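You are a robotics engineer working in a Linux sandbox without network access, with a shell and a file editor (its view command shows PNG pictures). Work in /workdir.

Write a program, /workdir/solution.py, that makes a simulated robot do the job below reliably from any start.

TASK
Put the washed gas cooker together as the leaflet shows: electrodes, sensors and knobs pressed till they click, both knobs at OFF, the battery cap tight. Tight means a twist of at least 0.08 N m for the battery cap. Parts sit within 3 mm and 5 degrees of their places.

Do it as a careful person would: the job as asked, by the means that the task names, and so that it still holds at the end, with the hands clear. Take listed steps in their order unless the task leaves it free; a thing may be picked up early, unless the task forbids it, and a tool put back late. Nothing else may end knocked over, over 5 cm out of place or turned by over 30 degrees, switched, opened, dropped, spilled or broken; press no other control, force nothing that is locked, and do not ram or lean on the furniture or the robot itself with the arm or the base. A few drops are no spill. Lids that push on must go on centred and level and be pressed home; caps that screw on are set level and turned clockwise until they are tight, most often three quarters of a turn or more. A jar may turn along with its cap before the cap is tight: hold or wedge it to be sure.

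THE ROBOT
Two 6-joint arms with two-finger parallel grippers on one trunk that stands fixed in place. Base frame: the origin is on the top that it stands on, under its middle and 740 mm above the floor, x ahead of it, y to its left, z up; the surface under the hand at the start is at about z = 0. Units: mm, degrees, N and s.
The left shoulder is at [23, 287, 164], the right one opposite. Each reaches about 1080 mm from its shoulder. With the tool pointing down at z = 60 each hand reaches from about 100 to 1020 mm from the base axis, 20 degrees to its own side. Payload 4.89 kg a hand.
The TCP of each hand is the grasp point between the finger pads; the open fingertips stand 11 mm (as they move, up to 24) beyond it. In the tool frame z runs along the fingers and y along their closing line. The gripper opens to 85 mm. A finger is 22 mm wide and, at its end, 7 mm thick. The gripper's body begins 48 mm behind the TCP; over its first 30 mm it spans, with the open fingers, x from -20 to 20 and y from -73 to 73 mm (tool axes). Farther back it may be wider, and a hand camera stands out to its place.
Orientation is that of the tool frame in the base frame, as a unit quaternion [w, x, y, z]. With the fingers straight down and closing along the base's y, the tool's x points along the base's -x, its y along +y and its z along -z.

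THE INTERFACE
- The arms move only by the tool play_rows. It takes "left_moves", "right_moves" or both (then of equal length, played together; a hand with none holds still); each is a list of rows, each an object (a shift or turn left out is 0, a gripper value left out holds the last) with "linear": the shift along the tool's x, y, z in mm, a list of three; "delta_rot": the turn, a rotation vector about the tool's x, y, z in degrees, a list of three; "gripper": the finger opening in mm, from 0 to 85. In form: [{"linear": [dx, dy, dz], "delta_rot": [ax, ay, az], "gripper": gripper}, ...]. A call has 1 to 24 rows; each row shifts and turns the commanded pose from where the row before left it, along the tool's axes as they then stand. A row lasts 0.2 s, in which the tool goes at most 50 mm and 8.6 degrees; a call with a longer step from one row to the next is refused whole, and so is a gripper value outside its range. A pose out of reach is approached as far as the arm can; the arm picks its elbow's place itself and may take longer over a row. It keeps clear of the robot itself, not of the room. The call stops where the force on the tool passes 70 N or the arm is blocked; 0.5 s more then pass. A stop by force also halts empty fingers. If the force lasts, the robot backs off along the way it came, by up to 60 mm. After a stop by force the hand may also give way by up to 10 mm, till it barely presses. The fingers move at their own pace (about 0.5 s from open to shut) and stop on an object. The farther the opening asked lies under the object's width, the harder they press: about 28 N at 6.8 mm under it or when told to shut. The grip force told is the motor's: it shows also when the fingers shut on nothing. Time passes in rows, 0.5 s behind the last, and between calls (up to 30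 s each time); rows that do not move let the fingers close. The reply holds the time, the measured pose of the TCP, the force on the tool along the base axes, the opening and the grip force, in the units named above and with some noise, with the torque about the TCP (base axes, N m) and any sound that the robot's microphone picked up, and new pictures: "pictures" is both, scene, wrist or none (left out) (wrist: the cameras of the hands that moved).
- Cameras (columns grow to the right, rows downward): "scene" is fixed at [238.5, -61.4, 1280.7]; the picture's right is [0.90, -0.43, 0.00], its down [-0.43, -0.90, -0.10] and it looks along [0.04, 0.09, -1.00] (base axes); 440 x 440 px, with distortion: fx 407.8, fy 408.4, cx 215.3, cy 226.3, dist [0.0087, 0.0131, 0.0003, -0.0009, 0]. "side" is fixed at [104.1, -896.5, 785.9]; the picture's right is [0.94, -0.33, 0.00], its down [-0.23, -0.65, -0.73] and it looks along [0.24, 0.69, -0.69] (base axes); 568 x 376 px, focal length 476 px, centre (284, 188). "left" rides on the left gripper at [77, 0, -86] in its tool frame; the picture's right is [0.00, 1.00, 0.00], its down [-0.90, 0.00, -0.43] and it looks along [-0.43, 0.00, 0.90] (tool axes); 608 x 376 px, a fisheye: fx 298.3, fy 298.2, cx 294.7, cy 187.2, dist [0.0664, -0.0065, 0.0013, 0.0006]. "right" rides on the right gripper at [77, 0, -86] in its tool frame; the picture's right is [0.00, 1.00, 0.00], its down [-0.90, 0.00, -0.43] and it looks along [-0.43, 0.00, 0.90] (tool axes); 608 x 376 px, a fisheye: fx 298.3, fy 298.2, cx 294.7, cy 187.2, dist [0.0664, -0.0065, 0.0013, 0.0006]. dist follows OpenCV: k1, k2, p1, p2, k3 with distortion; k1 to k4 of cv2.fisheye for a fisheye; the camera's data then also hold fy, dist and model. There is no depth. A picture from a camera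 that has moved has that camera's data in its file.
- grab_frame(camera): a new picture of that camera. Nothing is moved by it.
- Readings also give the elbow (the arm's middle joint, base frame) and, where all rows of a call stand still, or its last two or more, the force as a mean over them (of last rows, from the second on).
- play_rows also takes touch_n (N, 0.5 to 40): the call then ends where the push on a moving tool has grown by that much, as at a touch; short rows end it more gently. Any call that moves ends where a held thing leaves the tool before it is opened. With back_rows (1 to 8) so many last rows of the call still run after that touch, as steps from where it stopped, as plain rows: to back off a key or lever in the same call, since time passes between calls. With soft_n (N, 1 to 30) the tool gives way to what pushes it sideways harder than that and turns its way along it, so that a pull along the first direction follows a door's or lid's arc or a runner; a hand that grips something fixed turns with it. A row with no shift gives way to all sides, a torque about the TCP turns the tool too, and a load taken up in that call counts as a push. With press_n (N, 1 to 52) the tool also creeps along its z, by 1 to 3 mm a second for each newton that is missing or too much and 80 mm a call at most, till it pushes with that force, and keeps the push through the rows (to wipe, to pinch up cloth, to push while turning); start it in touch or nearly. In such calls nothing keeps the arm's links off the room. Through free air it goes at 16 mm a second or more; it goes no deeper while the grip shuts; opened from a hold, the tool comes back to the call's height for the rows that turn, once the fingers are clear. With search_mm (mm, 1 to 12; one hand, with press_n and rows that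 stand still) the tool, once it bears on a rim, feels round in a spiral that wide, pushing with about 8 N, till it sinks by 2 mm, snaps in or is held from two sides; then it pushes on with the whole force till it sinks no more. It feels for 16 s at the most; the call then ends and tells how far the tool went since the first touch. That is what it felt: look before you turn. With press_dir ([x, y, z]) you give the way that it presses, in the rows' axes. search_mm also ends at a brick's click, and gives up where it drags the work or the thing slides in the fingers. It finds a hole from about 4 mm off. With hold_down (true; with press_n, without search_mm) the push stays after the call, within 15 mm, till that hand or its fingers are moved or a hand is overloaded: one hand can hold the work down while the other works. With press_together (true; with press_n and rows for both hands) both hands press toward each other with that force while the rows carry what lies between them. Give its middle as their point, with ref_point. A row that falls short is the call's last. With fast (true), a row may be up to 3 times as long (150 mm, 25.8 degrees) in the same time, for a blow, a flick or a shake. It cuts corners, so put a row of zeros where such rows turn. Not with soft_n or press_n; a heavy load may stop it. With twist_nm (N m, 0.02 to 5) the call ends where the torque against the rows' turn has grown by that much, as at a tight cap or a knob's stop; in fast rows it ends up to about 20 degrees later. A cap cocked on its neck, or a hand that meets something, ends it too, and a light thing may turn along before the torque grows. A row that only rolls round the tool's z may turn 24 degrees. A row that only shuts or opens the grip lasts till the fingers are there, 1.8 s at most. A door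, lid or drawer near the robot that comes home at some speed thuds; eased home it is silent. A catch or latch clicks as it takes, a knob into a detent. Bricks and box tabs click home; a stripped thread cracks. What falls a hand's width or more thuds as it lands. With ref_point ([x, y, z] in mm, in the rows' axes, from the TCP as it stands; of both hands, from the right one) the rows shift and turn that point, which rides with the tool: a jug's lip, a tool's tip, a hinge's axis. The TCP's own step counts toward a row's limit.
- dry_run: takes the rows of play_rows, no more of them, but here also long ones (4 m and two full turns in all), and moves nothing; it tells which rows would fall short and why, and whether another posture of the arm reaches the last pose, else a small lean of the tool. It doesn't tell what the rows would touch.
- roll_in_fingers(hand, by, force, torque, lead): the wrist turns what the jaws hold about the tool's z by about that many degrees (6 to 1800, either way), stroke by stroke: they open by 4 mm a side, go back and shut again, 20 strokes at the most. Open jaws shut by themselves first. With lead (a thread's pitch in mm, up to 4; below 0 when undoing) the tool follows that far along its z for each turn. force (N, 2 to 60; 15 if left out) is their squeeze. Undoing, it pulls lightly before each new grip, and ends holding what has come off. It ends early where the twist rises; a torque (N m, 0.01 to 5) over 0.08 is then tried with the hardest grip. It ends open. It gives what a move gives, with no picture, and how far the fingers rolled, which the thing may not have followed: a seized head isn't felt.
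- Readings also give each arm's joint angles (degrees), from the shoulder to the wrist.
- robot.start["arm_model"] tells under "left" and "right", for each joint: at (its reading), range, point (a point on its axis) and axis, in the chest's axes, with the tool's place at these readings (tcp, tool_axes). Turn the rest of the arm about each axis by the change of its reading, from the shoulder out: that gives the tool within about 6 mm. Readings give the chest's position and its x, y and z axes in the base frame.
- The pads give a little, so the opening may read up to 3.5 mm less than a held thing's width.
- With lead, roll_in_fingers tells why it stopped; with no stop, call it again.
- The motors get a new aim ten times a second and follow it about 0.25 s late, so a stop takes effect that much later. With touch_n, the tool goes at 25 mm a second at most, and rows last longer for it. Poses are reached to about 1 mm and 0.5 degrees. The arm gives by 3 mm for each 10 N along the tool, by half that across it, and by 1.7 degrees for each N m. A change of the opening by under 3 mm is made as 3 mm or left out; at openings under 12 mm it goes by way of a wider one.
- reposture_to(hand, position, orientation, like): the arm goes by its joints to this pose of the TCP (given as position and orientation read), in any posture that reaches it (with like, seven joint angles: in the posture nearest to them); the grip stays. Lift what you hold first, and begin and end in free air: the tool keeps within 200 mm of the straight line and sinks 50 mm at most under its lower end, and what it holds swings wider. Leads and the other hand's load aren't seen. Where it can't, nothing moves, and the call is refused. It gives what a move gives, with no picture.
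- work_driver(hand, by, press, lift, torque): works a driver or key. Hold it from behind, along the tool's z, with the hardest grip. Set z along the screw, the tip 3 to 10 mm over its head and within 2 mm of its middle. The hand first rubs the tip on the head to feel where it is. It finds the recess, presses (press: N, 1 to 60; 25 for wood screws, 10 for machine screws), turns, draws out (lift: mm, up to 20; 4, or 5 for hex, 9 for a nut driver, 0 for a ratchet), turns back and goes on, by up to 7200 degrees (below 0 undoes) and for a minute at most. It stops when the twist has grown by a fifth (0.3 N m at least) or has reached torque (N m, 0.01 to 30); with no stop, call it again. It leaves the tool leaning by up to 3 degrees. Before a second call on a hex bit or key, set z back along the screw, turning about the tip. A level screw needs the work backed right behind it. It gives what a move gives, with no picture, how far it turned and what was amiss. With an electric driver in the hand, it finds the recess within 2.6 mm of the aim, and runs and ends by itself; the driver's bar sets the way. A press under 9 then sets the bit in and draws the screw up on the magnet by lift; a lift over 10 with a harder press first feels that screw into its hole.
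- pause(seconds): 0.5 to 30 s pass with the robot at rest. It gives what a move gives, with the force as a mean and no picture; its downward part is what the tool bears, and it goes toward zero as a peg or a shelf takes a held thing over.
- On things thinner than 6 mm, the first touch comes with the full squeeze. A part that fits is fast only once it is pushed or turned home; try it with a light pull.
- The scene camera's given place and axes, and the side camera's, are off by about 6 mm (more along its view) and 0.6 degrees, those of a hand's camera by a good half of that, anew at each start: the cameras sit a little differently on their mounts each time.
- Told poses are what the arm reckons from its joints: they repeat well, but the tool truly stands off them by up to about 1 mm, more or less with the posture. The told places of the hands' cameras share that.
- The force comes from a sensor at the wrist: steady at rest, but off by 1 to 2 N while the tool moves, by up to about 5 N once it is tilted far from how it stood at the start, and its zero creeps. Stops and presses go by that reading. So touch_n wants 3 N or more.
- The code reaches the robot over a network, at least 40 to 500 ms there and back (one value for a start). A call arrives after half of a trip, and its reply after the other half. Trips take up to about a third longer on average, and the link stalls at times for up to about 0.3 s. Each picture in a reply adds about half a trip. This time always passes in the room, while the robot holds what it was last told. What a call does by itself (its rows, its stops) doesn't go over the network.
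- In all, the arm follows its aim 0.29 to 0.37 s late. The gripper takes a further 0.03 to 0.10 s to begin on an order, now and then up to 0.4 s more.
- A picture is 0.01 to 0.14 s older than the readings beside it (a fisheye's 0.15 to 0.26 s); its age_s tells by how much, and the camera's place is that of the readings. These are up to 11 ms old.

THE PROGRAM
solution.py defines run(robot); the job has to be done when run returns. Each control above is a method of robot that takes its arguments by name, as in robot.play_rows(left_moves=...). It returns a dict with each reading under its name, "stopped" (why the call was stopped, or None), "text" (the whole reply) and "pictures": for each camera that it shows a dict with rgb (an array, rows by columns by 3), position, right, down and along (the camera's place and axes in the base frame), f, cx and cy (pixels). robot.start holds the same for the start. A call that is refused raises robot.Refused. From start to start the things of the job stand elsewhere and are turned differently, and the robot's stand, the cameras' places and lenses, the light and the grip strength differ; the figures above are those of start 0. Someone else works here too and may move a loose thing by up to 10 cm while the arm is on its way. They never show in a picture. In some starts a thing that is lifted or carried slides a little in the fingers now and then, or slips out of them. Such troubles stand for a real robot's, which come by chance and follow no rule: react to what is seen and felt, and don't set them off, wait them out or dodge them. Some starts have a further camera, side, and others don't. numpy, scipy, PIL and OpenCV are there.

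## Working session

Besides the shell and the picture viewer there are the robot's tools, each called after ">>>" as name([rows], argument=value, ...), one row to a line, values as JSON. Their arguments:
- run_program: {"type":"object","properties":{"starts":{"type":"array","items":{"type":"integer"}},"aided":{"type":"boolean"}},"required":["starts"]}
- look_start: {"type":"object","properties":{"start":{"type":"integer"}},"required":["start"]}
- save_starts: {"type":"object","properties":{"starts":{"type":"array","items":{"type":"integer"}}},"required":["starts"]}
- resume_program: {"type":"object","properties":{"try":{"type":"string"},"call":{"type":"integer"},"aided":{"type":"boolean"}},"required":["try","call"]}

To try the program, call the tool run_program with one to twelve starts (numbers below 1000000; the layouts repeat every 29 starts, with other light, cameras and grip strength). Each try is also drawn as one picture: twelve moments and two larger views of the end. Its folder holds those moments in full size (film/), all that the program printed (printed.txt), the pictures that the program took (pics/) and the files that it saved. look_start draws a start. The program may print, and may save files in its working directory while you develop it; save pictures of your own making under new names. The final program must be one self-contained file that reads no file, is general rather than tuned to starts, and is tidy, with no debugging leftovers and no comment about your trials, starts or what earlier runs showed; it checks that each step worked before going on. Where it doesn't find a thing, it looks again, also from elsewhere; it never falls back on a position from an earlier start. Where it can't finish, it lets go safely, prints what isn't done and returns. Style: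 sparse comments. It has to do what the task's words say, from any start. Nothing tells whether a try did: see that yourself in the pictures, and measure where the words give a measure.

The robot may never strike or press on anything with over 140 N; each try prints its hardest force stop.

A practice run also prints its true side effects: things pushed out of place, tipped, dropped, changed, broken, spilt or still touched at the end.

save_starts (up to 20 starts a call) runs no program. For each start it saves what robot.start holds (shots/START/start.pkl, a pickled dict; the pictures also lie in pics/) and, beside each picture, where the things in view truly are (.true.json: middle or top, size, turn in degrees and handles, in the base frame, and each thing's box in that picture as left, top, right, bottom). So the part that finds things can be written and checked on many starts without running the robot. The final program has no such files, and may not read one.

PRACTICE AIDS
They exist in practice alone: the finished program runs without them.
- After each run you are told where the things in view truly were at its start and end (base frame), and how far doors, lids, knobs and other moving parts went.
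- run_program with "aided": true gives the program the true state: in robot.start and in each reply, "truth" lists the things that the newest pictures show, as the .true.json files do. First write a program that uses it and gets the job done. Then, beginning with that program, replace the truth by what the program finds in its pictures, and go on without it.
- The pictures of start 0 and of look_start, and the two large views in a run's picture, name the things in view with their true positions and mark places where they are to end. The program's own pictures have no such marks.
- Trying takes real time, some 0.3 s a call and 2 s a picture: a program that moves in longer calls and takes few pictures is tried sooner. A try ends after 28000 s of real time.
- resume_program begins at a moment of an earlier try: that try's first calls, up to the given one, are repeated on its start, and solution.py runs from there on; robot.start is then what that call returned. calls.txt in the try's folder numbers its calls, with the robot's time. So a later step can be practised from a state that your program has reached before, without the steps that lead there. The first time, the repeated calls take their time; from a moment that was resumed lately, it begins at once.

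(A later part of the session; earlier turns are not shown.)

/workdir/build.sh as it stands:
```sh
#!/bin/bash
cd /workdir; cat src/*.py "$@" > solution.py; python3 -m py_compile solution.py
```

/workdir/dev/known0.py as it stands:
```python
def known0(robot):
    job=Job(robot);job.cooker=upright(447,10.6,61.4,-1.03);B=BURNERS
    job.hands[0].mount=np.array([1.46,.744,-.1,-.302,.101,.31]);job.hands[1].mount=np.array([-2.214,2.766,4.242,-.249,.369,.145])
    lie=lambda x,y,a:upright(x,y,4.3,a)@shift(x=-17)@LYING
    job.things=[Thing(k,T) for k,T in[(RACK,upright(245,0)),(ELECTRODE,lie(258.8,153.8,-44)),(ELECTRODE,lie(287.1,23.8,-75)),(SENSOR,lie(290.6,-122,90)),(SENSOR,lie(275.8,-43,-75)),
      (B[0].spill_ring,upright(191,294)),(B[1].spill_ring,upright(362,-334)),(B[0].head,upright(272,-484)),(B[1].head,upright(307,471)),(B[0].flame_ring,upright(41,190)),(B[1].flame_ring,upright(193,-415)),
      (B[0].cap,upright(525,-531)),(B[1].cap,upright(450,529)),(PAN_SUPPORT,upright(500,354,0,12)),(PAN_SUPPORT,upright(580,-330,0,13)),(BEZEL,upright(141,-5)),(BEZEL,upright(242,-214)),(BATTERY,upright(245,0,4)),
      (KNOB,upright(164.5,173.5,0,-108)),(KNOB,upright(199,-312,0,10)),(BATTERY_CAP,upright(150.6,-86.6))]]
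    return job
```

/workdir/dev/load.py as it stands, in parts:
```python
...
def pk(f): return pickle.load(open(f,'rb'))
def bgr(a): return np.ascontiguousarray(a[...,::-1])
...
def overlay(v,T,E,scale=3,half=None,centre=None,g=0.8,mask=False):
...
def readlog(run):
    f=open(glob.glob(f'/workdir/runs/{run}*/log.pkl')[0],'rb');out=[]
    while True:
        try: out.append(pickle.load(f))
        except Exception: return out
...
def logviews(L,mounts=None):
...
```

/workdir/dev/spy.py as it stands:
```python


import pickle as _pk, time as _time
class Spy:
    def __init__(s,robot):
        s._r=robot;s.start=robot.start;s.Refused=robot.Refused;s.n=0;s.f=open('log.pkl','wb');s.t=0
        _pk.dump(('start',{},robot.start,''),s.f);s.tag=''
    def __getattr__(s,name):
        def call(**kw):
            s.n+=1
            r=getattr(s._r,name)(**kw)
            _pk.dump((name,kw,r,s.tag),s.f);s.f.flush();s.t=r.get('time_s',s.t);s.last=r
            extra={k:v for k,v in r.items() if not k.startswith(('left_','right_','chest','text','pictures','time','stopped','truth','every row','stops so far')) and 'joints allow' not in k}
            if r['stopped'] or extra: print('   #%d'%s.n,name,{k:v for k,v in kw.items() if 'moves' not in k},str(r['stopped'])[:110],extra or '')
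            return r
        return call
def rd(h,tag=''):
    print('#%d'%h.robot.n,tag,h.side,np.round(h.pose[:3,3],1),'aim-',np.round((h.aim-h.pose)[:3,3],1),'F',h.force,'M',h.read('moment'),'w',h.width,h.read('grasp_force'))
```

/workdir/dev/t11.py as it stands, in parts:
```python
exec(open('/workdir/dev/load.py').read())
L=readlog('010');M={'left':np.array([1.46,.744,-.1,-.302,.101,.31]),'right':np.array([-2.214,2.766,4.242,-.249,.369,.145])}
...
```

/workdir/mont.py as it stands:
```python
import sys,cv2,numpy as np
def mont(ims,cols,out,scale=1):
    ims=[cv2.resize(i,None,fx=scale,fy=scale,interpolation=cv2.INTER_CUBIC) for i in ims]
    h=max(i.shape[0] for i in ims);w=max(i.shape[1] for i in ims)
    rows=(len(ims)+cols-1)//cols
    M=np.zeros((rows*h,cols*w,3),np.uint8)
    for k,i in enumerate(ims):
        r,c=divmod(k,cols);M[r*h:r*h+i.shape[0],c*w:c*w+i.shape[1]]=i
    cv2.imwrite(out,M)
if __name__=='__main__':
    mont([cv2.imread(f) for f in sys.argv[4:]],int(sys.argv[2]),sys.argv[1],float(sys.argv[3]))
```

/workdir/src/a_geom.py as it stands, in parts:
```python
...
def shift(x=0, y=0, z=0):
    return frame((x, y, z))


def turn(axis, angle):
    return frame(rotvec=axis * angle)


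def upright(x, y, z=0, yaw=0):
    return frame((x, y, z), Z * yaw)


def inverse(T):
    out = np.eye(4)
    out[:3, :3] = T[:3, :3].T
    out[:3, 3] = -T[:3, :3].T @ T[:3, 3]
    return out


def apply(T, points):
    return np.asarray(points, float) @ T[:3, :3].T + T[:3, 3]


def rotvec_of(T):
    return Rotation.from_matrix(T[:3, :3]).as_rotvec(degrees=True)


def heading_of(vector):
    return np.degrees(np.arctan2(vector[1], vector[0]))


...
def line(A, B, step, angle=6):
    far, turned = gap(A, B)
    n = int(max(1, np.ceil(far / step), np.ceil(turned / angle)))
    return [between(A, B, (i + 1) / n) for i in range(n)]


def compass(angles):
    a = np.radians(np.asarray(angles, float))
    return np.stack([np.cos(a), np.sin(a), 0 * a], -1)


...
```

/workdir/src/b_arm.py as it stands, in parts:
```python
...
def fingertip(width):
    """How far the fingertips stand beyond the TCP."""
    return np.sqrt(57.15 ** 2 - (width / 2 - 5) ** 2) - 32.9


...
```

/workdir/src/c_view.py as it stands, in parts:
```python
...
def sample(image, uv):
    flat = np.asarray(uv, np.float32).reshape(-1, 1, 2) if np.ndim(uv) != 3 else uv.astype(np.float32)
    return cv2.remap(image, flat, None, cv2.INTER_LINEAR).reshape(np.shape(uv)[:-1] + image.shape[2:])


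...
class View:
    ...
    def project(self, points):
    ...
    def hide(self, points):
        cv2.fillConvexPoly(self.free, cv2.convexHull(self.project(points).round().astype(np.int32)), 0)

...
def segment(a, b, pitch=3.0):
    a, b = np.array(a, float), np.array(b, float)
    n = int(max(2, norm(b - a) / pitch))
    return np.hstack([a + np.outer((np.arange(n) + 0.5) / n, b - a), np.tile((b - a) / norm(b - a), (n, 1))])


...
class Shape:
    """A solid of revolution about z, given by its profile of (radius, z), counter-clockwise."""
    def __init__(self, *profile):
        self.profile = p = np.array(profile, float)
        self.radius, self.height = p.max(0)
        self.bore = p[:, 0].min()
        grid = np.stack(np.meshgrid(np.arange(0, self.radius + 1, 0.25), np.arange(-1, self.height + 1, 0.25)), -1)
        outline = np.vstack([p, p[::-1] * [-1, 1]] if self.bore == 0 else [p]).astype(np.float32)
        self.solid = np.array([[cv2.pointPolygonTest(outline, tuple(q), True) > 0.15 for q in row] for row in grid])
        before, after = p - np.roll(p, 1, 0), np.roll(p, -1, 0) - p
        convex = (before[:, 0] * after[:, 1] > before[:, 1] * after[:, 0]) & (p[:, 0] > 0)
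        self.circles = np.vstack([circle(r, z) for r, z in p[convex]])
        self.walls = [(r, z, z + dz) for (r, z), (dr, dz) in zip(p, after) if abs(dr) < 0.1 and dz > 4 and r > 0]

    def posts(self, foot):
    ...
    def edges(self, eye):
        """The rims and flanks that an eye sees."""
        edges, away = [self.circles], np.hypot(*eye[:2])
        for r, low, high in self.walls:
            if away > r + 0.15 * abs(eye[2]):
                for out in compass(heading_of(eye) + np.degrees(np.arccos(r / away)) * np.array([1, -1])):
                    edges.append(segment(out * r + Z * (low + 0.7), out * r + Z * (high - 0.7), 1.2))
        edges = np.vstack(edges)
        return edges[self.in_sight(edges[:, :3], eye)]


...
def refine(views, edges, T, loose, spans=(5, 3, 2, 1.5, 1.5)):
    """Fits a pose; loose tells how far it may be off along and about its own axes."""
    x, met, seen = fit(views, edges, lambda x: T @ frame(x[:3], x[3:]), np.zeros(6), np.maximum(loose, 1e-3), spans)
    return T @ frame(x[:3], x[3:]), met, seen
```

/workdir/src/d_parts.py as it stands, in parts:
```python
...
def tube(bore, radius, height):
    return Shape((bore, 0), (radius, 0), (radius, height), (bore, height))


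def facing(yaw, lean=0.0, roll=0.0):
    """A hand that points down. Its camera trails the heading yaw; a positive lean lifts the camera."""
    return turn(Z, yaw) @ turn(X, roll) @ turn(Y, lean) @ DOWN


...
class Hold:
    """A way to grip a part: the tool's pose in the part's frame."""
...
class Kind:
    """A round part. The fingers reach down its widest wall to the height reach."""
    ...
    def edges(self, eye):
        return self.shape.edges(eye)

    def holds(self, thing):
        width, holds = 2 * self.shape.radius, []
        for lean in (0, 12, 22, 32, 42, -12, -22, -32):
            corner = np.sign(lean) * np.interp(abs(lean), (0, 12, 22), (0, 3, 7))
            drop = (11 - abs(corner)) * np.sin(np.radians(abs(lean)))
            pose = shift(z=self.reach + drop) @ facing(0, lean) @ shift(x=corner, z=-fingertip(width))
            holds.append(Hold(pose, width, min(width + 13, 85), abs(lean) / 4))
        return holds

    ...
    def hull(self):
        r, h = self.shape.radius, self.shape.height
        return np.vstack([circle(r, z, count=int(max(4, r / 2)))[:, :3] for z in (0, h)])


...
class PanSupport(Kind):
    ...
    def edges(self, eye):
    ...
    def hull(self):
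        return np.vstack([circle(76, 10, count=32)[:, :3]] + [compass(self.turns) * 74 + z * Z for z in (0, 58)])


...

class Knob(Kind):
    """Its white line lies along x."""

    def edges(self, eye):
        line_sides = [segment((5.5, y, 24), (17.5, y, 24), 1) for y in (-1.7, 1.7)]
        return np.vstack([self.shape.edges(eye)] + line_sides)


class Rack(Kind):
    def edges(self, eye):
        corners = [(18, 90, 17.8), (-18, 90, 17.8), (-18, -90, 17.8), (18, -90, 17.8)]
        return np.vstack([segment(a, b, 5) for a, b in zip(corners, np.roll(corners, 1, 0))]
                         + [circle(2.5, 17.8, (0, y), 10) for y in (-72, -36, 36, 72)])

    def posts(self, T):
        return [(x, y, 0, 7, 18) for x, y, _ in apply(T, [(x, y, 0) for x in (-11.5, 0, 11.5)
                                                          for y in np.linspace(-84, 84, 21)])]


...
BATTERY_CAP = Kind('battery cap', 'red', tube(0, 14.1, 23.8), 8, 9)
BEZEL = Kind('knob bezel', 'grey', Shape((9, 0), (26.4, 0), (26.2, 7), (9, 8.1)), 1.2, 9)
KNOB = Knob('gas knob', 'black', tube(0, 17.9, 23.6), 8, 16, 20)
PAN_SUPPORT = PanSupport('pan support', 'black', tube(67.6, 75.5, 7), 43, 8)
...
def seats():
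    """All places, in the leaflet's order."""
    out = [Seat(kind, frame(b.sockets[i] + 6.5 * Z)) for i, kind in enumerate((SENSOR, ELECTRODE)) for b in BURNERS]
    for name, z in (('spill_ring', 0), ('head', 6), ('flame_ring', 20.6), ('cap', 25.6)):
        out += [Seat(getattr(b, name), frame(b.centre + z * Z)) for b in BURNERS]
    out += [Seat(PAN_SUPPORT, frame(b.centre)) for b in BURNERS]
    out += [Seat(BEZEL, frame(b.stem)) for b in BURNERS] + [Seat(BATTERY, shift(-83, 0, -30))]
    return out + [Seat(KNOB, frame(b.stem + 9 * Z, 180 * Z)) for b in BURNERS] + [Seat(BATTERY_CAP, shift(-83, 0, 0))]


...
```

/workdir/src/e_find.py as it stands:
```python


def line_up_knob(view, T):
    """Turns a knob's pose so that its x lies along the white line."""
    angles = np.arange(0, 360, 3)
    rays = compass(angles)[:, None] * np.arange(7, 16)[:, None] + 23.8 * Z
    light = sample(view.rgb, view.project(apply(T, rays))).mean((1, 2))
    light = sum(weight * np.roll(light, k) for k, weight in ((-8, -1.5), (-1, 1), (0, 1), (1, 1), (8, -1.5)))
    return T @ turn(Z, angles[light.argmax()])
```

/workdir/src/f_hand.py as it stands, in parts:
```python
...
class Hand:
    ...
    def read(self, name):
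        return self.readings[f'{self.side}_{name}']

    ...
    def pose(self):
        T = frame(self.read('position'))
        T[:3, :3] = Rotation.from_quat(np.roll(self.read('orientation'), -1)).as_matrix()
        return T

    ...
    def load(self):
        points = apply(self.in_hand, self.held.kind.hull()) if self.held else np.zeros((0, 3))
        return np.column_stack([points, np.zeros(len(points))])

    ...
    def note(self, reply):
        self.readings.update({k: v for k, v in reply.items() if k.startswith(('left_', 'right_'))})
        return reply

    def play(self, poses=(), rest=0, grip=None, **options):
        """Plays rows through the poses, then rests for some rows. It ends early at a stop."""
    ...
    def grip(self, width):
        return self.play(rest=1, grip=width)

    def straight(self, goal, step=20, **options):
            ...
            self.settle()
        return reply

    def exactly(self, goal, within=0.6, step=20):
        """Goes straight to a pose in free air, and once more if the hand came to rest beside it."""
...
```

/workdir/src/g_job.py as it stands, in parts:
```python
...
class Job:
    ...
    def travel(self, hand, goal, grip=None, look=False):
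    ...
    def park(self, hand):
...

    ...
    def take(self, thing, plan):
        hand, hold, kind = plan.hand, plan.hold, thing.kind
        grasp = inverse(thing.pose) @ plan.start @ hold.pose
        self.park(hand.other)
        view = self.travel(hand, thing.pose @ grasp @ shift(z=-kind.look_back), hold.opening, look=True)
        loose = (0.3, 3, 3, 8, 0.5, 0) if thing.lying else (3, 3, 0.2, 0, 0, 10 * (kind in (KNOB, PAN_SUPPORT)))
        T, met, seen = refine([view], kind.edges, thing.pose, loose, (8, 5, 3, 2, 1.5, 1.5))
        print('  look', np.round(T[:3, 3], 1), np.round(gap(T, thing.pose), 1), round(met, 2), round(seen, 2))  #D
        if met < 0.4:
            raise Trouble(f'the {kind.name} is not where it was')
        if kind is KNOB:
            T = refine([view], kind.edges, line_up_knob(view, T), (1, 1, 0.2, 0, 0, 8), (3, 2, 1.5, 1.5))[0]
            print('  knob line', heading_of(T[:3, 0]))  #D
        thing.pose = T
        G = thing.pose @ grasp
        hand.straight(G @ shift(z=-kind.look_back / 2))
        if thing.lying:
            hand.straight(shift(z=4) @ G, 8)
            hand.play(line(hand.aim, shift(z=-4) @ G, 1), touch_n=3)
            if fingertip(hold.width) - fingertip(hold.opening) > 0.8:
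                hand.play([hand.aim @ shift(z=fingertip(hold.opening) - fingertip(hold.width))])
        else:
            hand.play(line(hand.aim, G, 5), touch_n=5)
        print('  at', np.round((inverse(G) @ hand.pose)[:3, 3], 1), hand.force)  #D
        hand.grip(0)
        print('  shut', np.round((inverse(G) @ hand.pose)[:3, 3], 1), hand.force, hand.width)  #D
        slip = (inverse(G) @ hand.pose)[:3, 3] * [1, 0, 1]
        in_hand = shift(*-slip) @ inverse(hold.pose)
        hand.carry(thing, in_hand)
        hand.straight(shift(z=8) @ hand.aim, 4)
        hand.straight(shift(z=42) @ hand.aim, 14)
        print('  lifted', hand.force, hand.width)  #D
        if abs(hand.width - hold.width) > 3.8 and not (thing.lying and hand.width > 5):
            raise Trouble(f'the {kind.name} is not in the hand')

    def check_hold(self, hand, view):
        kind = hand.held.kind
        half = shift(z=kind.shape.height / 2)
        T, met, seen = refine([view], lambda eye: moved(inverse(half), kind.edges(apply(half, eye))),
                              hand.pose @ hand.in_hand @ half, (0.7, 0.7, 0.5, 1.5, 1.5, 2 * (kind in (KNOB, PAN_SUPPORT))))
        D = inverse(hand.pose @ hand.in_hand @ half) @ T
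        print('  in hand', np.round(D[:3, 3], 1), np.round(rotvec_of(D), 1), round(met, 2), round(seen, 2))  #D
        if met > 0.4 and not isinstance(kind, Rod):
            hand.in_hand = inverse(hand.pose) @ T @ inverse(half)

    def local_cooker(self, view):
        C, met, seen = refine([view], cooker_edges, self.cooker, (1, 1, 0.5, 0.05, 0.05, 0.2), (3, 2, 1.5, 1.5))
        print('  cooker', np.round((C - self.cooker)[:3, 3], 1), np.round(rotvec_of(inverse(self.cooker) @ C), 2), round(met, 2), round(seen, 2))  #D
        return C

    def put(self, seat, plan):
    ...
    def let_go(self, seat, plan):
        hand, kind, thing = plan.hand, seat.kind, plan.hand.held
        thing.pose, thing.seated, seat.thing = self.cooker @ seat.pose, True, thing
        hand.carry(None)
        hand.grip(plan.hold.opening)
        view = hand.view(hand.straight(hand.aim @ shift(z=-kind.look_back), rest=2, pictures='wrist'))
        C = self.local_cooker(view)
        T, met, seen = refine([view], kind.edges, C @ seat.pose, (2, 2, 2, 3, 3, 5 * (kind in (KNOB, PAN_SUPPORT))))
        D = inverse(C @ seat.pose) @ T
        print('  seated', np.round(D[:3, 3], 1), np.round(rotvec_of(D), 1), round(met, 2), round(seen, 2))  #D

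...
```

View /tmp/a.png

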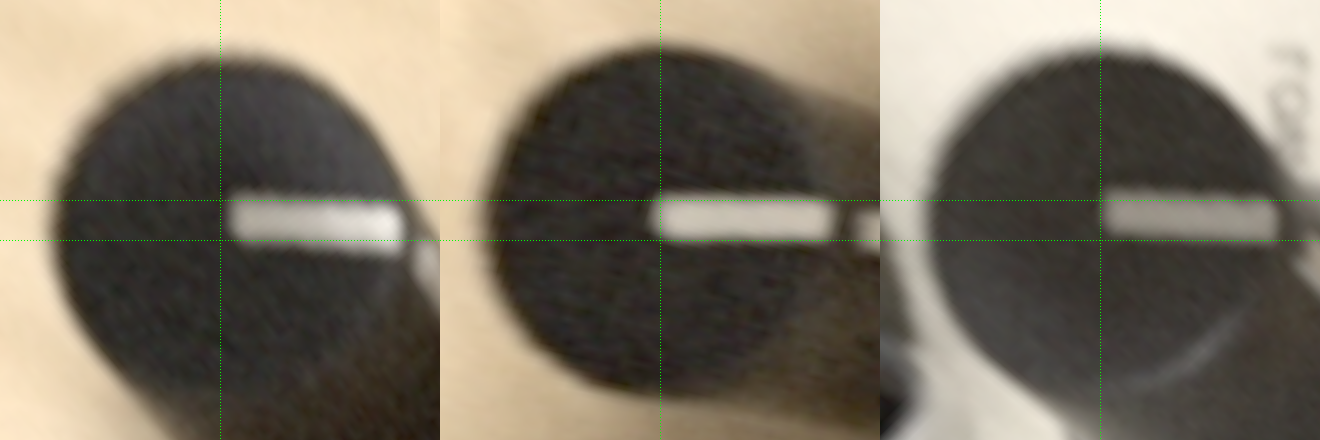

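```bash
cd /workdir && tail -3 runs/010_start0/calls.txt && python3 - <<'E'
import re
p='/workdir/src/c_view.py';s=open(p).read()
s=s.replace("""        self.walls = [(r, z, z + dz) for (r, z), (dr, dz) in zip(p, after) if abs(dr) < 0.1 and dz > 4 and r > 0]
""","""        self.walls = [(r, z, dr / dz, dz) for (r, z), (dr, dz) in zip(p, after) if dz > 4 and abs(dr) < dz / 8 and r]
""")
s=s.replace("""        for r, low, high in self.walls:
            if away > r + 0.15 * abs(eye[2]):
                for out in compass(heading_of(eye) + np.degrees(np.arccos(r / away)) * np.array([1, -1])):
                    edges.append(segment(out * r + Z * (low + 0.7), out * r + Z * (high - 0.7), 1.2))
""","""        for r, z, taper, height in self.walls:
            if away > r + 0.15 * abs(eye[2]):
                half = np.degrees(np.arccos(np.clip((r + taper * (eye[2] - z)) / away, -1, 1)))
                for out in compass(heading_of(eye) + np.array([half, -half])):
                    edges.append(segment(*(out * (r + taper * h) + Z * (z + h) for h in (0.7, height - 0.7)), 1.2))
""")
open(p,'w').write(s)
p='/workdir/src/d_parts.py';s=open(p).read()
a=s.index('class Knob(Kind):');b=s.index('class Rack(Kind):')
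s=s[:a]+s[b:]
s=s.replace("KNOB = Knob('gas knob', 'black', tube(0, 17.9, 23.6), 8, 16, 20)","KNOB = Kind('gas knob', 'black', Shape((0, 0), (19.1, 0), (17.7, 23.7), (0, 23.7)), 8, 15, 20)")
s=s.replace("shift(-83, 0, -30)","shift(-83, 0, -29.5)").replace("b.stem + 9 * Z","b.stem + 9.6 * Z")
open(p,'w').write(s)
open('/workdir/src/e_find.py','w').write('''

def line_up_knob(view, T):
    """Turns a knob's pose so that its x lies along the white line; also tells how well the line was seen."""
    angles = np.arange(0, 360, 3)
    rays = compass(angles)[:, None] * np.arange(7, 16)[:, None] + 24 * Z
    light = sample(view.rgb, view.project(apply(T, rays))).mean((1, 2))
    light = sum(weight * np.roll(light, k) for k, weight in ((-8, -1.5), (-1, 1), (0, 1), (1, 1), (8, -1.5)))
    middle = T @ turn(Z, angles[light.argmax()]) @ shift(x=9, z=24)
    sides = np.vstack([segment((-6.5, y, 0), (6.5, y, 0), 0.5) for y in (-2, 2)])
    middle, met, seen = refine([view], lambda eye: sides, middle, (0, 2, 0, 0, 0, 30), (4, 3, 2, 1.5, 1.5, 1.5))
    return T @ turn(Z, heading_of((inverse(T) @ middle)[:3, 0])), met * seen
''')
p='/workdir/src/g_job.py';s=open(p).read()
s=s.replace("10 * (kind in (KNOB, PAN_SUPPORT))","10 * (kind is PAN_SUPPORT)").replace("2 * (kind in (KNOB, PAN_SUPPORT))","2 * (kind is PAN_SUPPORT)").replace("5 * (kind in (KNOB, PAN_SUPPORT))","5 * (kind is PAN_SUPPORT)")
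s=s.replace("""            T = refine([view], kind.edges, line_up_knob(view, T), (1, 1, 0.2, 0, 0, 8), (3, 2, 1.5, 1.5))[0]
            print('  knob line', heading_of(T[:3, 0]))  #D""","""            T, met = line_up_knob(view, T)
            print('  knob line', heading_of(T[:3, 0]), met)  #D""")
s=s.replace("""            hand.in_hand = inverse(hand.pose) @ T @ inverse(half)
""","""            hand.in_hand = inverse(hand.pose) @ T @ inverse(half)
        if kind is KNOB:
            T, met = line_up_knob(view, hand.pose @ hand.in_hand)
            print('  knob line in hand', rotvec_of(inverse(hand.pose @ hand.in_hand) @ T), met)  #D
            hand.in_hand = inverse(hand.pose) @ T
""")
s=s.replace("""        D = inverse(C @ seat.pose) @ T
""","""        if kind is KNOB: T = line_up_knob(view, T)[0]  #D
        D = inverse(C @ seat.pose) @ T
""")
open(p,'w').write(s)
E
cat > dev/e4.py <<'E'
def run(robot):
    robot=Spy(robot);job=known0(robot)
    for seat in job.seats:
        thing=next(t for t in job.things if t.kind is seat.kind and not t.seated);goal=job.cooker@seat.pose
        if seat not in job.seats[-2:]:
            thing.pose,thing.seated,seat.thing=goal,True,thing;continue
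        print('==',seat.kind.name,'#',robot.n,robot.t)
        robot.tag=seat.kind.name
        if seat.kind is KNOB: thing.pose=upright(191.7,-305.9,0,22)
        plan=job.plan(thing,goal);job.take(thing,plan);hand=plan.hand;kind=seat.kind
        if kind is BATTERY_CAP:
            place = inverse(job.cooker) @ plan.end
            view = job.travel(hand, shift(z=50) @ job.cooker @ place @ inverse(hand.in_hand), look=True)
            job.check_hold(hand, view);view.hide(apply(hand.pose @ hand.in_hand, kind.hull()))
            P = job.local_cooker(view) @ place @ inverse(hand.in_hand)
            hand.exactly(shift(z=24) @ P, step=10)
            r = hand.play(line(hand.aim, shift(z=-4) @ P, 1), touch_n=3)
            print('  down', np.round((hand.pose - P)[:3, 3], 1), hand.force)
            hand.play(rest=6,press_n=4,pictures='wrist');hand.aim=hand.pose
            print('  pressed', np.round((hand.pose - P)[:3, 3], 1), hand.force,hand.joints)
            for i in range(2):
                r=hand.note(robot.roll_in_fingers(hand=hand.side,by=720,force=15,torque=0.12,lead=2))
                print(r['text'][:1500]);hand.aim=hand.pose
                print('  rolled', np.round((hand.pose - P)[:3, 3], 1), hand.force,hand.joints)
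                hand.view()
                if r['stopped']:break
            hand.view(hand.straight(hand.aim @ shift(z=-50), rest=2, pictures='wrist'))
            return
        P=job.put(seat,plan);job.let_go(seat,plan)
E
./build.sh dev/spy.py dev/known0.py dev/e4.py
```

```text
290 596.9 s play_rows
291 602.8 s play_rows
292 604.7 s play_rows
```

>>> resume_program(try="010_start0", call=290, aided=true)

```text
start 0: the program ran to its end; ended at 679 s after 32 calls; force stops 0; side effects: none; picture: runs/011_start0/film.png
truly, at the start (base frame, mm): gas cooker body middle [455.0, 11.0, 43.0], turned -91.0 degrees; large spill ring middle [190.0, 294.0, 8.0], turned 101.0 degrees; large burner head middle [272.0, -484.0, 10.0], turned 13.0 degrees; large flame ring middle [40.0, 190.0, 6.0], turned -7.0 degrees; large burner cap middle [525.0, -531.0, 7.0], turned -2.0 degrees; pan support middle [500.0, 354.0, 30.0], turned -168.0 degrees; knob bezel middle [140.0, -5.0, 4.0], turned -41.0 degrees; small spill ring middle [362.0, -334.0, 8.0], turned -120.0 degrees; small burner head middle [307.0, 471.0, 10.0], turned 83.0 degrees; small flame ring middle [193.0, -415.0, 6.0], turned -15.0 degrees; small burner cap middle [450.0, 529.0, 7.0], turned -156.0 degrees; pan support middle [580.0, -330.0, 30.0], turned 13.0 degrees; knob bezel middle [242.0, -214.0, 4.0], turned 176.0 degrees; ignition battery middle [244.0, 0.0, 29.0], turned -90.0 degrees; white spark electrode middle [257.0, 154.0, 5.0], turned 135.0 degrees; copper flame sensor middle [289.0, -122.0, 5.0], turned -90.0 degrees
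truly, at the end (base frame, mm): gas cooker body middle [455.0, 11.0, 43.0], turned -91.0 degrees; large spill ring middle [489.0, 113.0, 70.0], turned 40.0 degrees; large burner head middle [488.0, 114.0, 78.0], turned 56.0 degrees; large flame ring middle [488.0, 113.0, 89.0], turned 52.0 degrees; large burner cap middle [489.0, 113.0, 96.0], turned 27.0 degrees; pan support middle [488.0, 113.0, 92.0], turned 179.0 degrees; knob bezel middle [365.0, 116.0, 66.0], turned -42.0 degrees; small spill ring middle [485.0, -93.0, 70.0], turned -136.0 degrees; small burner head middle [485.0, -93.0, 78.0], turned 126.0 degrees; small flame ring middle [485.0, -93.0, 89.0], turned 165.0 degrees; small burner cap middle [485.0, -92.0, 96.0], turned 142.0 degrees; pan support middle [485.0, -93.0, 92.0], turned -1.0 degrees; knob bezel middle [361.0, -91.0, 66.0], turned -170.0 degrees; ignition battery middle [363.0, 13.0, 57.0], turned -91.0 degrees; white spark electrode middle [516.0, 140.0, 86.0], turned 64.0 degrees; copper flame sensor middle [515.0, 86.0, 86.0], turned 33.0 degrees
  1.000e-01] [0.4 0. ] 0.82 1.0
  knob line 21.76276350464483 0.988832033597506
  at [-0.2  0.4  0.2] [-0.4 -0.2  0.9]
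  shut [-0.3  0.4  0.1] [-0.1 -0.2  1. ] 39.3
  lifted [-0.3 -0.5 -1.1] 39.3
  in hand [ 0.7 -0.2 -0. ] [1.  0.5 0. ] 0.75 0.62
  knob line in hand [-8.77953181e-17  2.83549886e-15  1.51612835e+02] 0.974736580481896
  cooker [-0.1 -0.2  0.3] [-0.05 -0.01 -0.12] 0.57 0.35
   #15 play_rows {'touch_n': 4} stopped in row 10 (right hand): the force on the tool changed by as much as was asked; the commanded pose now  
  down [-0.2  0.3  1. ] [0.3 0.1 1.5]
  pressed [0.  0.4 0.4] [-5.  -3.5 21.8] 39.3
  cooker [-0.3  0.3  0.6] [-0.03  0.01 -0.13] 0.35 0.43
  seated [-1.6 -1.5  1.8] [  -1.4   -1.6 -150.3] 0.85 1.0
== battery cap # 18 637.9
  plan battery cap right 3.0 [-65. 156.   7.] 13.0
  look [ 1.491e+02 -8.720e+01 -1.000e-01] [1.6 0. ] 0.92 1.0
  at [ 0.2 -0.2  0.8] [-0.7 -0.2  0.5]
  shut [ 0.3 -0.1  0.7] [-0.9 -0.5  0. ] 28.4
  lifted [-0.7 -0.6 -1. ] 28.4
  in hand [ 0.2 -0.1  0.3] [-1.  1.  0.] 0.71 0.42
  cooker [-0.2 -0.3 -0.6] [ 0.01 -0.   -0.01] 0.39 0.56
   #28 play_rows {'touch_n': 3} stopped in row 19 (right hand): the force on the tool changed by as much as was asked; the commanded pose now  
  down [-0.5  0.4  6.7] [-0.5  0.1 -0.1]
  pressed [-0.4  0.4  6.7] [-4.2 -1.6  3.1] [ 39.2   9.5 124.  146.2  88.   -4.5]
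   #30 roll_in_fingers {'hand': 'right', 'by': 720, 'force': 15, 'torque': 0.12, 'lead': 2} the twist at the wrist rose to the torque asked for {'fingers rolled': 15.0, 'strokes': 2}
time_s: 676.1
left_position: [312.4, 410.0, 435.7]
left_orientation: [-0.002, -0.256, 0.967, 0.0]
left_contact_force: [-0.3, 0.0, -0.3]
left_mean force: [-0.27, 0.33, -0.2]
left_moment: [-0.01, -0.03, -0.02]
left_width: 57.1
left_grasp_force: 0.0
left_joint angles: [-29.8, -34.5, 0.0, 99.8, 65.0, 90.0, -0.1]
left_elbow: [-145.9, 294.0, 514.0]
right_position: [362.0, 10.2, 99.2]
right_orientation: [0.095, -0.181, 0.977, 0.057]
right_contact_force: [-0.2, -0.2, -0.1]
right_mean force: [-0.04, -0.02, -0.03]
right_moment: [0.04, -0.04, 0.0]
right_width: 43.2
right_grasp_force: 0.1
right_joint angles: [40.0, 9.8, 0.0, 123.6, 146.1, 89.7, 19.1]
right_elbow: [110.9, -368.0, 583.0]
chest position: [0.1, -0.2, 164.1]
chest axes: [[1.0, 0.0, 0.0], [0.0, 1.0, 0.0], [0.0, 0.0, 1.0]]
fingers rolled: 15.0
strokes: 2
stopped: the twist at the wrist rose to the torque asked for
  rolled [-0.   0.5  6.3] [-0.2 -0.2 -0.1] [ 40.    9.8 123.6 146.1  89.7  19.1]
```

```bash
cd /workdir && python3 - <<'E'
p='/workdir/src/d_parts.py';s=open(p).read()
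s=s.replace("holds.append(Hold(pose, width, min(width + 13, 85), abs(lean) / 4))","holds.append(Hold(pose, width, min(width + 13, 85), abs(lean) / 4 + 12 * (lean != 0 and self in (KNOB, BATTERY_CAP))))")
open(p,'w').write(s)
p='/workdir/src/g_job.py';s=open(p).read()
s=s.replace("""        self.park(hand.other)
        view = self.travel(hand, thing.pose @ grasp""","""        plan.end = plan.end @ inverse(plan.start) @ thing.pose
        self.park(hand.other)
        view = self.travel(hand, thing.pose @ grasp""")
s=s.replace("in_hand = shift(*-slip) @ inverse(hold.pose)","in_hand = shift(*-slip) @ inverse(grasp)")
open(p,'w').write(s)
E
./build.sh dev/spy.py dev/known0.py dev/e4.py
```

```text
(no output)
```

>>> resume_program(try="010_start0", call=290, aided=true)

```text
start 0: the program ran to its end; ended at 736 s after 30 calls; force stops 0; side effects: none; picture: runs/012_start0/film.png
truly, at the start (base frame, mm): gas cooker body middle [455.0, 11.0, 43.0], turned -91.0 degrees; large spill ring middle [190.0, 294.0, 8.0], turned 101.0 degrees; large burner head middle [272.0, -484.0, 10.0], turned 13.0 degrees; large flame ring middle [40.0, 190.0, 6.0], turned -7.0 degrees; large burner cap middle [525.0, -531.0, 7.0], turned -2.0 degrees; pan support middle [500.0, 354.0, 30.0], turned -168.0 degrees; knob bezel middle [140.0, -5.0, 4.0], turned -41.0 degrees; small spill ring middle [362.0, -334.0, 8.0], turned -120.0 degrees; small burner head middle [307.0, 471.0, 10.0], turned 83.0 degrees; small flame ring middle [193.0, -415.0, 6.0], turned -15.0 degrees; small burner cap middle [450.0, 529.0, 7.0], turned -156.0 degrees; pan support middle [580.0, -330.0, 30.0], turned 13.0 degrees; knob bezel middle [242.0, -214.0, 4.0], turned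 176.0 degrees; ignition battery middle [244.0, 0.0, 29.0], turned -90.0 degrees; white spark electrode middle [257.0, 154.0, 5.0], turned 135.0 degrees; copper flame sensor middle [289.0, -122.0, 5.0], turned -90.0 degrees
truly, at the end (base frame, mm): gas cooker body middle [455.0, 11.0, 43.0], turned -91.0 degrees; large spill ring middle [489.0, 113.0, 70.0], turned 40.0 degrees; large burner head middle [488.0, 114.0, 78.0], turned 56.0 degrees; large flame ring middle [488.0, 113.0, 89.0], turned 52.0 degrees; large burner cap middle [489.0, 113.0, 96.0], turned 27.0 degrees; pan support middle [488.0, 113.0, 92.0], turned 179.0 degrees; knob bezel middle [365.0, 116.0, 66.0], turned -42.0 degrees; small spill ring middle [485.0, -93.0, 70.0], turned -136.0 degrees; small burner head middle [485.0, -93.0, 78.0], turned 126.0 degrees; small flame ring middle [485.0, -93.0, 89.0], turned 165.0 degrees; small burner cap middle [485.0, -92.0, 96.0], turned 142.0 degrees; pan support middle [485.0, -93.0, 92.0], turned -1.0 degrees; knob bezel middle [361.0, -91.0, 66.0], turned -170.0 degrees; ignition battery middle [363.0, 13.0, 57.0], turned -91.0 degrees; white spark electrode middle [516.0, 140.0, 86.0], turned 64.0 degrees; copper flame sensor middle [515.0, 86.0, 86.0], turned 33.0 degrees
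  0.4  0.1] [-0.02  0.   -0.03] 0.38 0.47
   #24 play_rows {'touch_n': 3} stopped in row 19 (right hand): the force on the tool changed by as much as was asked; the commanded pose now  
  down [0.  0.4 7.2] [-1.  -0.3  0.5]
  pressed [ 0.1 -0.1  5.3] [-3.1 -4.8  5.8] [ 40.1  12.9 114.8 128.7  89.6  -4. ]
   #26 roll_in_fingers {'hand': 'right', 'by': 720, 'force': 15, 'torque': 0.12, 'lead': 2} None {'fingers rolled': 720.0, 'strokes': 6}
time_s: 697.7
left_position: [312.5, 410.0, 435.7]
left_orientation: [-0.002, -0.256, 0.967, 0.0]
left_contact_force: [0.0, 0.5, -0.3]
left_mean force: [-0.18, 0.48, -0.28]
left_moment: [-0.06, 0.02, -0.02]
left_width: 57.1
left_grasp_force: 0.0
left_joint angles: [-29.8, -34.5, 0.0, 99.8, 65.0, 90.0, -0.1]
left_elbow: [-145.9, 294.0, 514.0]
right_position: [362.9, 11.7, 95.3]
right_orientation: [0.009, -0.373, 0.928, 0.016]
right_contact_force: [-0.6, -0.1, 0.5]
right_mean force: [-0.82, -0.11, 0.39]
right_moment: [0.02, -0.09, 0.0]
right_width: 43.2
right_grasp_force: 0.1
right_joint angles: [39.5, 12.9, 0.0, 115.5, 129.9, 88.6, -4.3]
right_elbow: [129.0, -354.1, 578.0]
chest position: [0.1, -0.2, 164.1]
chest axes: [[1.0, 0.0, 0.0], [0.0, 1.0, 0.0], [0.0, 0.0, 1.0]]
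fingers rolled: 720.0
strokes: 6
  rolled [ 0.1 -0.1  1.6] [-0.6 -0.1  0.5] [ 39.5  12.9 115.5 129.9  88.6  -4.3]
   #28 roll_in_fingers {'hand': 'right', 'by': 720, 'force': 15, 'torque': 0.12, 'lead': 2} the twist at the wrist rose to the torque asked for {'fingers rolled': 342.0, 'strokes': 5}
time_s: 733.3
left_position: [312.4, 410.0, 435.7]
left_orientation: [-0.002, -0.256, 0.967, 0.0]
left_contact_force: [0.0, 0.3, 0.2]
left_mean force: [-0.17, 0.43, -0.11]
left_moment: [-0.04, 0.01, -0.03]
left_width: 57.1
left_grasp_force: 0.1
left_joint angles: [-29.8, -34.5, 0.0, 99.8, 65.0, 90.0, -0.1]
left_elbow: [-145.9, 294.0, 514.0]
right_position: [362.9, 11.7, 95.6]
right_orientation: [0.01, -0.339, 0.941, 0.014]
right_contact_force: [-0.3, -0.8, -0.5]
right_mean force: [-0.38, -0.77, -0.46]
right_moment: [0.13, -0.05, 0.01]
right_width: 42.8
right_grasp_force: 0.0
right_joint angles: [39.7, 12.9, 0.0, 115.5, 130.0, 89.0, 0.1]
right_elbow: [127.9, -354.1, 578.0]
chest position: [0.1, -0.2, 164.1]
chest axes: [[1.0, 0.0, 0.0], [0.0, 1.0, 0.0], [0.0, 0.0, 1.0]]
fingers rolled: 342.0
strokes: 5
stopped: the twist at the wrist rose to the torque asked for
  rolled [ 0.1 -0.1  1.9] [-0.3 -0.8 -0.5] [3.970e+01 1.290e+01 1.155e+02 1.300e+02 8.900e+01 1.000e-01]
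```

```bash
cd /workdir && cut -c1-200 runs/012_start0/printed.txt | grep -v '^left_\|^chest'
```

```text
== gas knob # 0 0
  plan gas knob right 17.5 [151.  74. -29.] 26.0
  look [ 1.914e+02 -3.057e+02  1.000e-01] [0.4 0. ] 0.83 1.0
  knob line 21.854056169021412 0.989397929264949
  at [-0.2 -0.1  0.2] [-0.4 -0.2  0.9]
  shut [-0.2  0.   0.2] [-0.1 -0.3  0.9] 39.3
  lifted [-1.3 -0.5 -0.4] 39.3
  in hand [-0.3 -0.3 -0.2] [-0.8 -1.1 -0. ] 0.7 0.63
  knob line in hand [-1.20046595e-16 -5.09428751e-17  1.19917934e+00] 0.9737542959359976
  cooker [-0.3 -0.1  0.4] [-0.05  0.   -0.1 ] 0.56 0.35
   #11 play_rows {'touch_n': 4} stopped in row 6 (right hand): the force on the tool changed by as much as was asked; the commanded pose now l 
  down [ 0.   0.1 10.3] [-0.2  0.5  0.3]
   #12 play_rows {'press_n': 20, 'press_dir': [0.3846982564774969, 0.020635247417096228, 0.9228117023679365]} None {'heard': 'snap'}
  pressed [-1.2  0.  -0.9] [-8.3 -4.3 20.4] 39.3
  cooker [-0.3 -0.1  0.4] [-0.05 -0.02 -0.06] 0.5 0.44
  seated [1.6 1.1 0.4] [ 1.  -0.9  0. ] 0.69 1.0
== battery cap # 14 627.4
  plan battery cap right 0.0 [-69. 166.   0.] 13.3
  look [149.1 -87.3   0. ] [1.6 0. ] 0.87 1.0
  at [ 0.2  0.8 -0.5] [-0.1 -0.4  0. ]
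  shut [ 0.2  0.9 -0.5] [-0.2 -0.2  0.1] 28.4
  lifted [-0.9 -0.3 -0.4] 28.4
  in hand [ 0.3  0.2 -0.2] [-1.2  0.6  0. ] 0.84 0.43
  cooker [-0.5  0.4  0.1] [-0.02  0.   -0.03] 0.38 0.47
   #24 play_rows {'touch_n': 3} stopped in row 19 (right hand): the force on the tool changed by as much as was asked; the commanded pose now  
  down [0.  0.4 7.2] [-1.  -0.3  0.5]
  pressed [ 0.1 -0.1  5.3] [-3.1 -4.8  5.8] [ 40.1  12.9 114.8 128.7  89.6  -4. ]
   #26 roll_in_fingers {'hand': 'right', 'by': 720, 'force': 15, 'torque': 0.12, 'lead': 2} None {'fingers rolled': 720.0, 'strokes': 6}
time_s: 697.7
right_position: [362.9, 11.7, 95.3]
right_orientation: [0.009, -0.373, 0.928, 0.016]
right_contact_force: [-0.6, -0.1, 0.5]
right_mean force: [-0.82, -0.11, 0.39]
right_moment: [0.02, -0.09, 0.0]
right_width: 43.2
right_grasp_force: 0.1
right_joint angles: [39.5, 12.9, 0.0, 115.5, 129.9, 88.6, -4.3]
right_elbow: [129.0, -354.1, 578.0]
fingers rolled: 720.0
strokes: 6
  rolled [ 0.1 -0.1  1.6] [-0.6 -0.1  0.5] [ 39.5  12.9 115.5 129.9  88.6  -4.3]
   #28 roll_in_fingers {'hand': 'right', 'by': 720, 'force': 15, 'torque': 0.12, 'lead': 2} the twist at the wrist rose to the torque asked for {'fingers rolled': 342.0, 'strokes': 5}
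time_s: 733.3
right_position: [362.9, 11.7, 95.6]
right_orientation: [0.01, -0.339, 0.941, 0.014]
right_contact_force: [-0.3, -0.8, -0.5]
right_mean force: [-0.38, -0.77, -0.46]
right_moment: [0.13, -0.05, 0.01]
right_width: 42.8
right_grasp_force: 0.0
right_joint angles: [39.7, 12.9, 0.0, 115.5, 130.0, 89.0, 0.1]
right_elbow: [127.9, -354.1, 578.0]
fingers rolled: 342.0
strokes: 5
stopped: the twist at the wrist rose to the torque asked for
  rolled [ 0.1 -0.1  1.9] [-0.3 -0.8 -0.5] [3.970e+01 1.290e+01 1.155e+02 1.300e+02 8.900e+01 1.000e-01]
```

```bash
cd /workdir && cat > dev/t10.py <<'E'
exec(open('/workdir/dev/load.py').read())
L=readlog('012');M={'left':np.array([1.46,.744,-.1,-.302,.101,.31]),'right':np.array([-2.214,2.766,4.242,-.249,.369,.145])}
V=logviews(L,M);C=upright(447,10.6,61.4,-1.03)
ims=[]
for v in V[-4:]:
    T,met,seen=refine([v],BATTERY_CAP.edges,C@shift(-83,0,3),(.3,.3,4,1,1,0),(8,5,3,2,1.5,1.5))
    print(v.n,np.round((inverse(C)@T)[:3,3],1),np.round(rotvec_of(inverse(C)@T),1),met,seen)
    ims.append(overlay(v,T,BATTERY_CAP.edges(apply(inverse(T),v.eye)),scale=4,half=70,g=0.7))
cv2.imwrite('/tmp/a.png',np.vstack([np.hstack(ims[i*2:i*2+2]) for i in range(2)]))
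E
timeout 200 python3 dev/t10.py; ls runs/012_start0/ runs/012_start0/pics | tail -20
```

```text
25 [-83.4   0.2   5.2] [-0.6 -0.1  0. ] 0.7309852866239326 0.43434343434343436
27 [-83.5   0.1   2.5] [ 0.5 -0.8 -0. ] 0.7601850105054451 1.0
29 [-83.5   0.1   1.2] [ 0.4 -0.5 -0. ] 0.7621076949919113 1.0
30 [-83.2  -0.    0.3] [-0.  -0.7 -0. ] 0.7365096891769255 1.0
339_right.json
339_right.png
341_right.json
341_right.png
348_right.json
348_right.png
353_right.json
353_right.png
355_right.json
355_right.png
361_right.json
361_right.png
365_right.json
365_right.png
368_right.json
368_right.png
370_right.json
370_right.png
371_right.json
371_right.png
```

View /tmp/a.png

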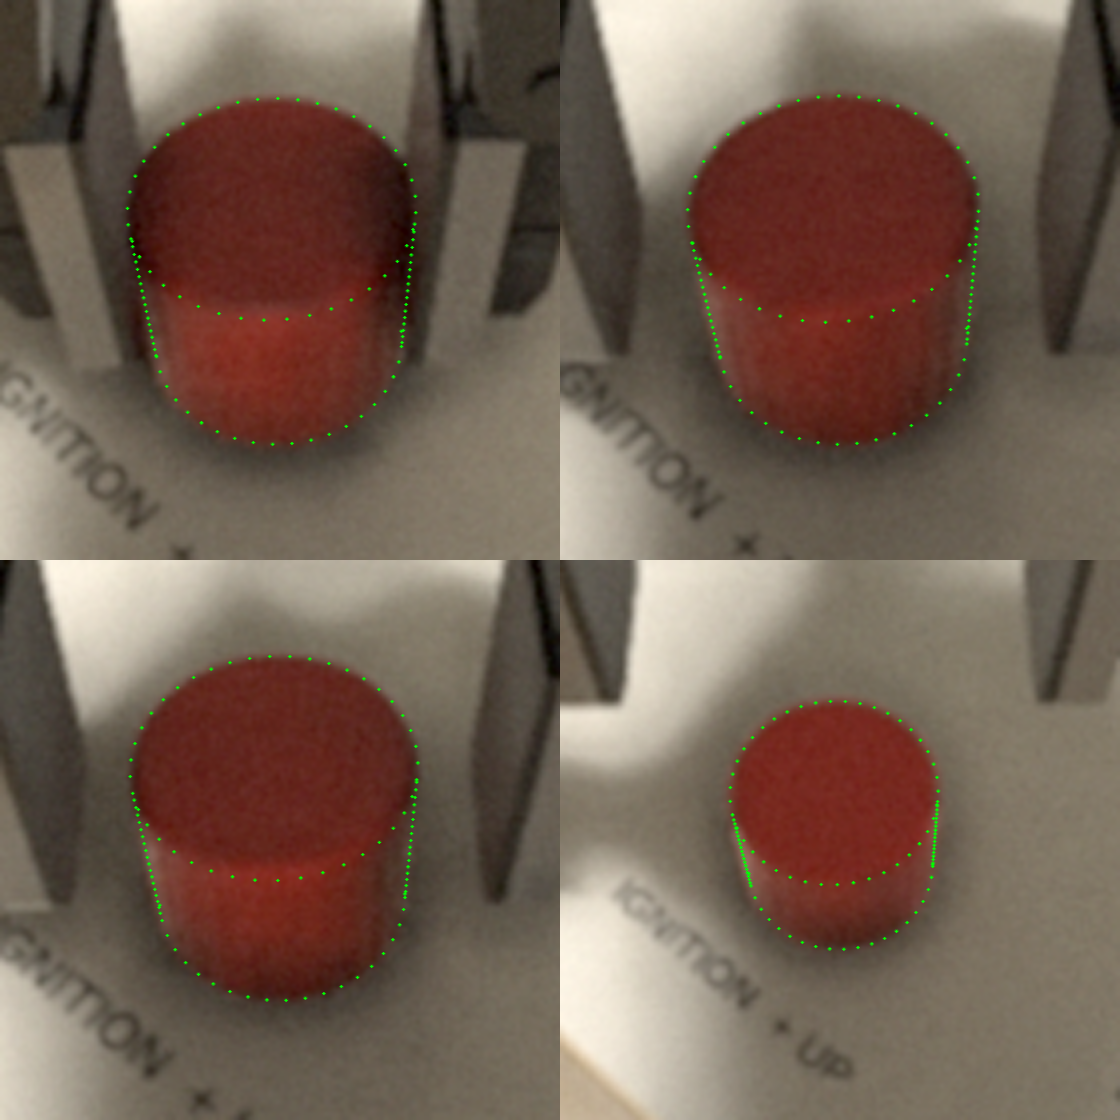

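```bash
cd /workdir && tail -4 runs/012_start0/calls.txt && cat > dev/e5.py <<'E'
def run(robot):
    robot=Spy(robot);job=known0(robot);hand=job.hands[1]
    def show(t,r): print(t,r['stopped'],r.get('fingers rolled'),r.get('strokes'),r.get('heard'),np.round(hand.pose[:3,3],1),hand.read('moment'),r['time_s'])
    hand.grip(40)
    G=job.cooker@shift(-83.3,0,9.5)@facing(heading_of(-hand.pose[:3,0])+1)@shift(z=-fingertip(28))
    hand.exactly(G,step=5)
    for tq in(0.12,0.16,0.2,0.3,0.45):
        r=hand.note(robot.roll_in_fingers(hand='right',by=360,force=15,torque=tq,lead=1.5));hand.aim=hand.pose;show(tq,r)
        if not r['stopped']:break
    hand.straight(shift(z=50)@hand.aim)
E
./build.sh dev/spy.py dev/known0.py dev/e5.py
cat > dev/t12.py <<'E'
exec(open('/workdir/dev/load.py').read())
ims=[]
for s in range(29):
    st=pk(f'/workdir/shots/{s}/start.pkl');ims.append(cv2.resize(bgr(st['pictures']['scene']['rgb']),(260,260),interpolation=cv2.INTER_AREA))
ims.append(ims[0]*0)
cv2.imwrite('/tmp/a.png',np.vstack([np.hstack(ims[i*6:i*6+6]) for i in range(5)]))
E
timeout 200 python3 dev/t12.py
```

```text
317 698.8 s play_rows
318 733.3 s roll_in_fingers
319 734.3 s play_rows
320 736.0 s play_rows
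```

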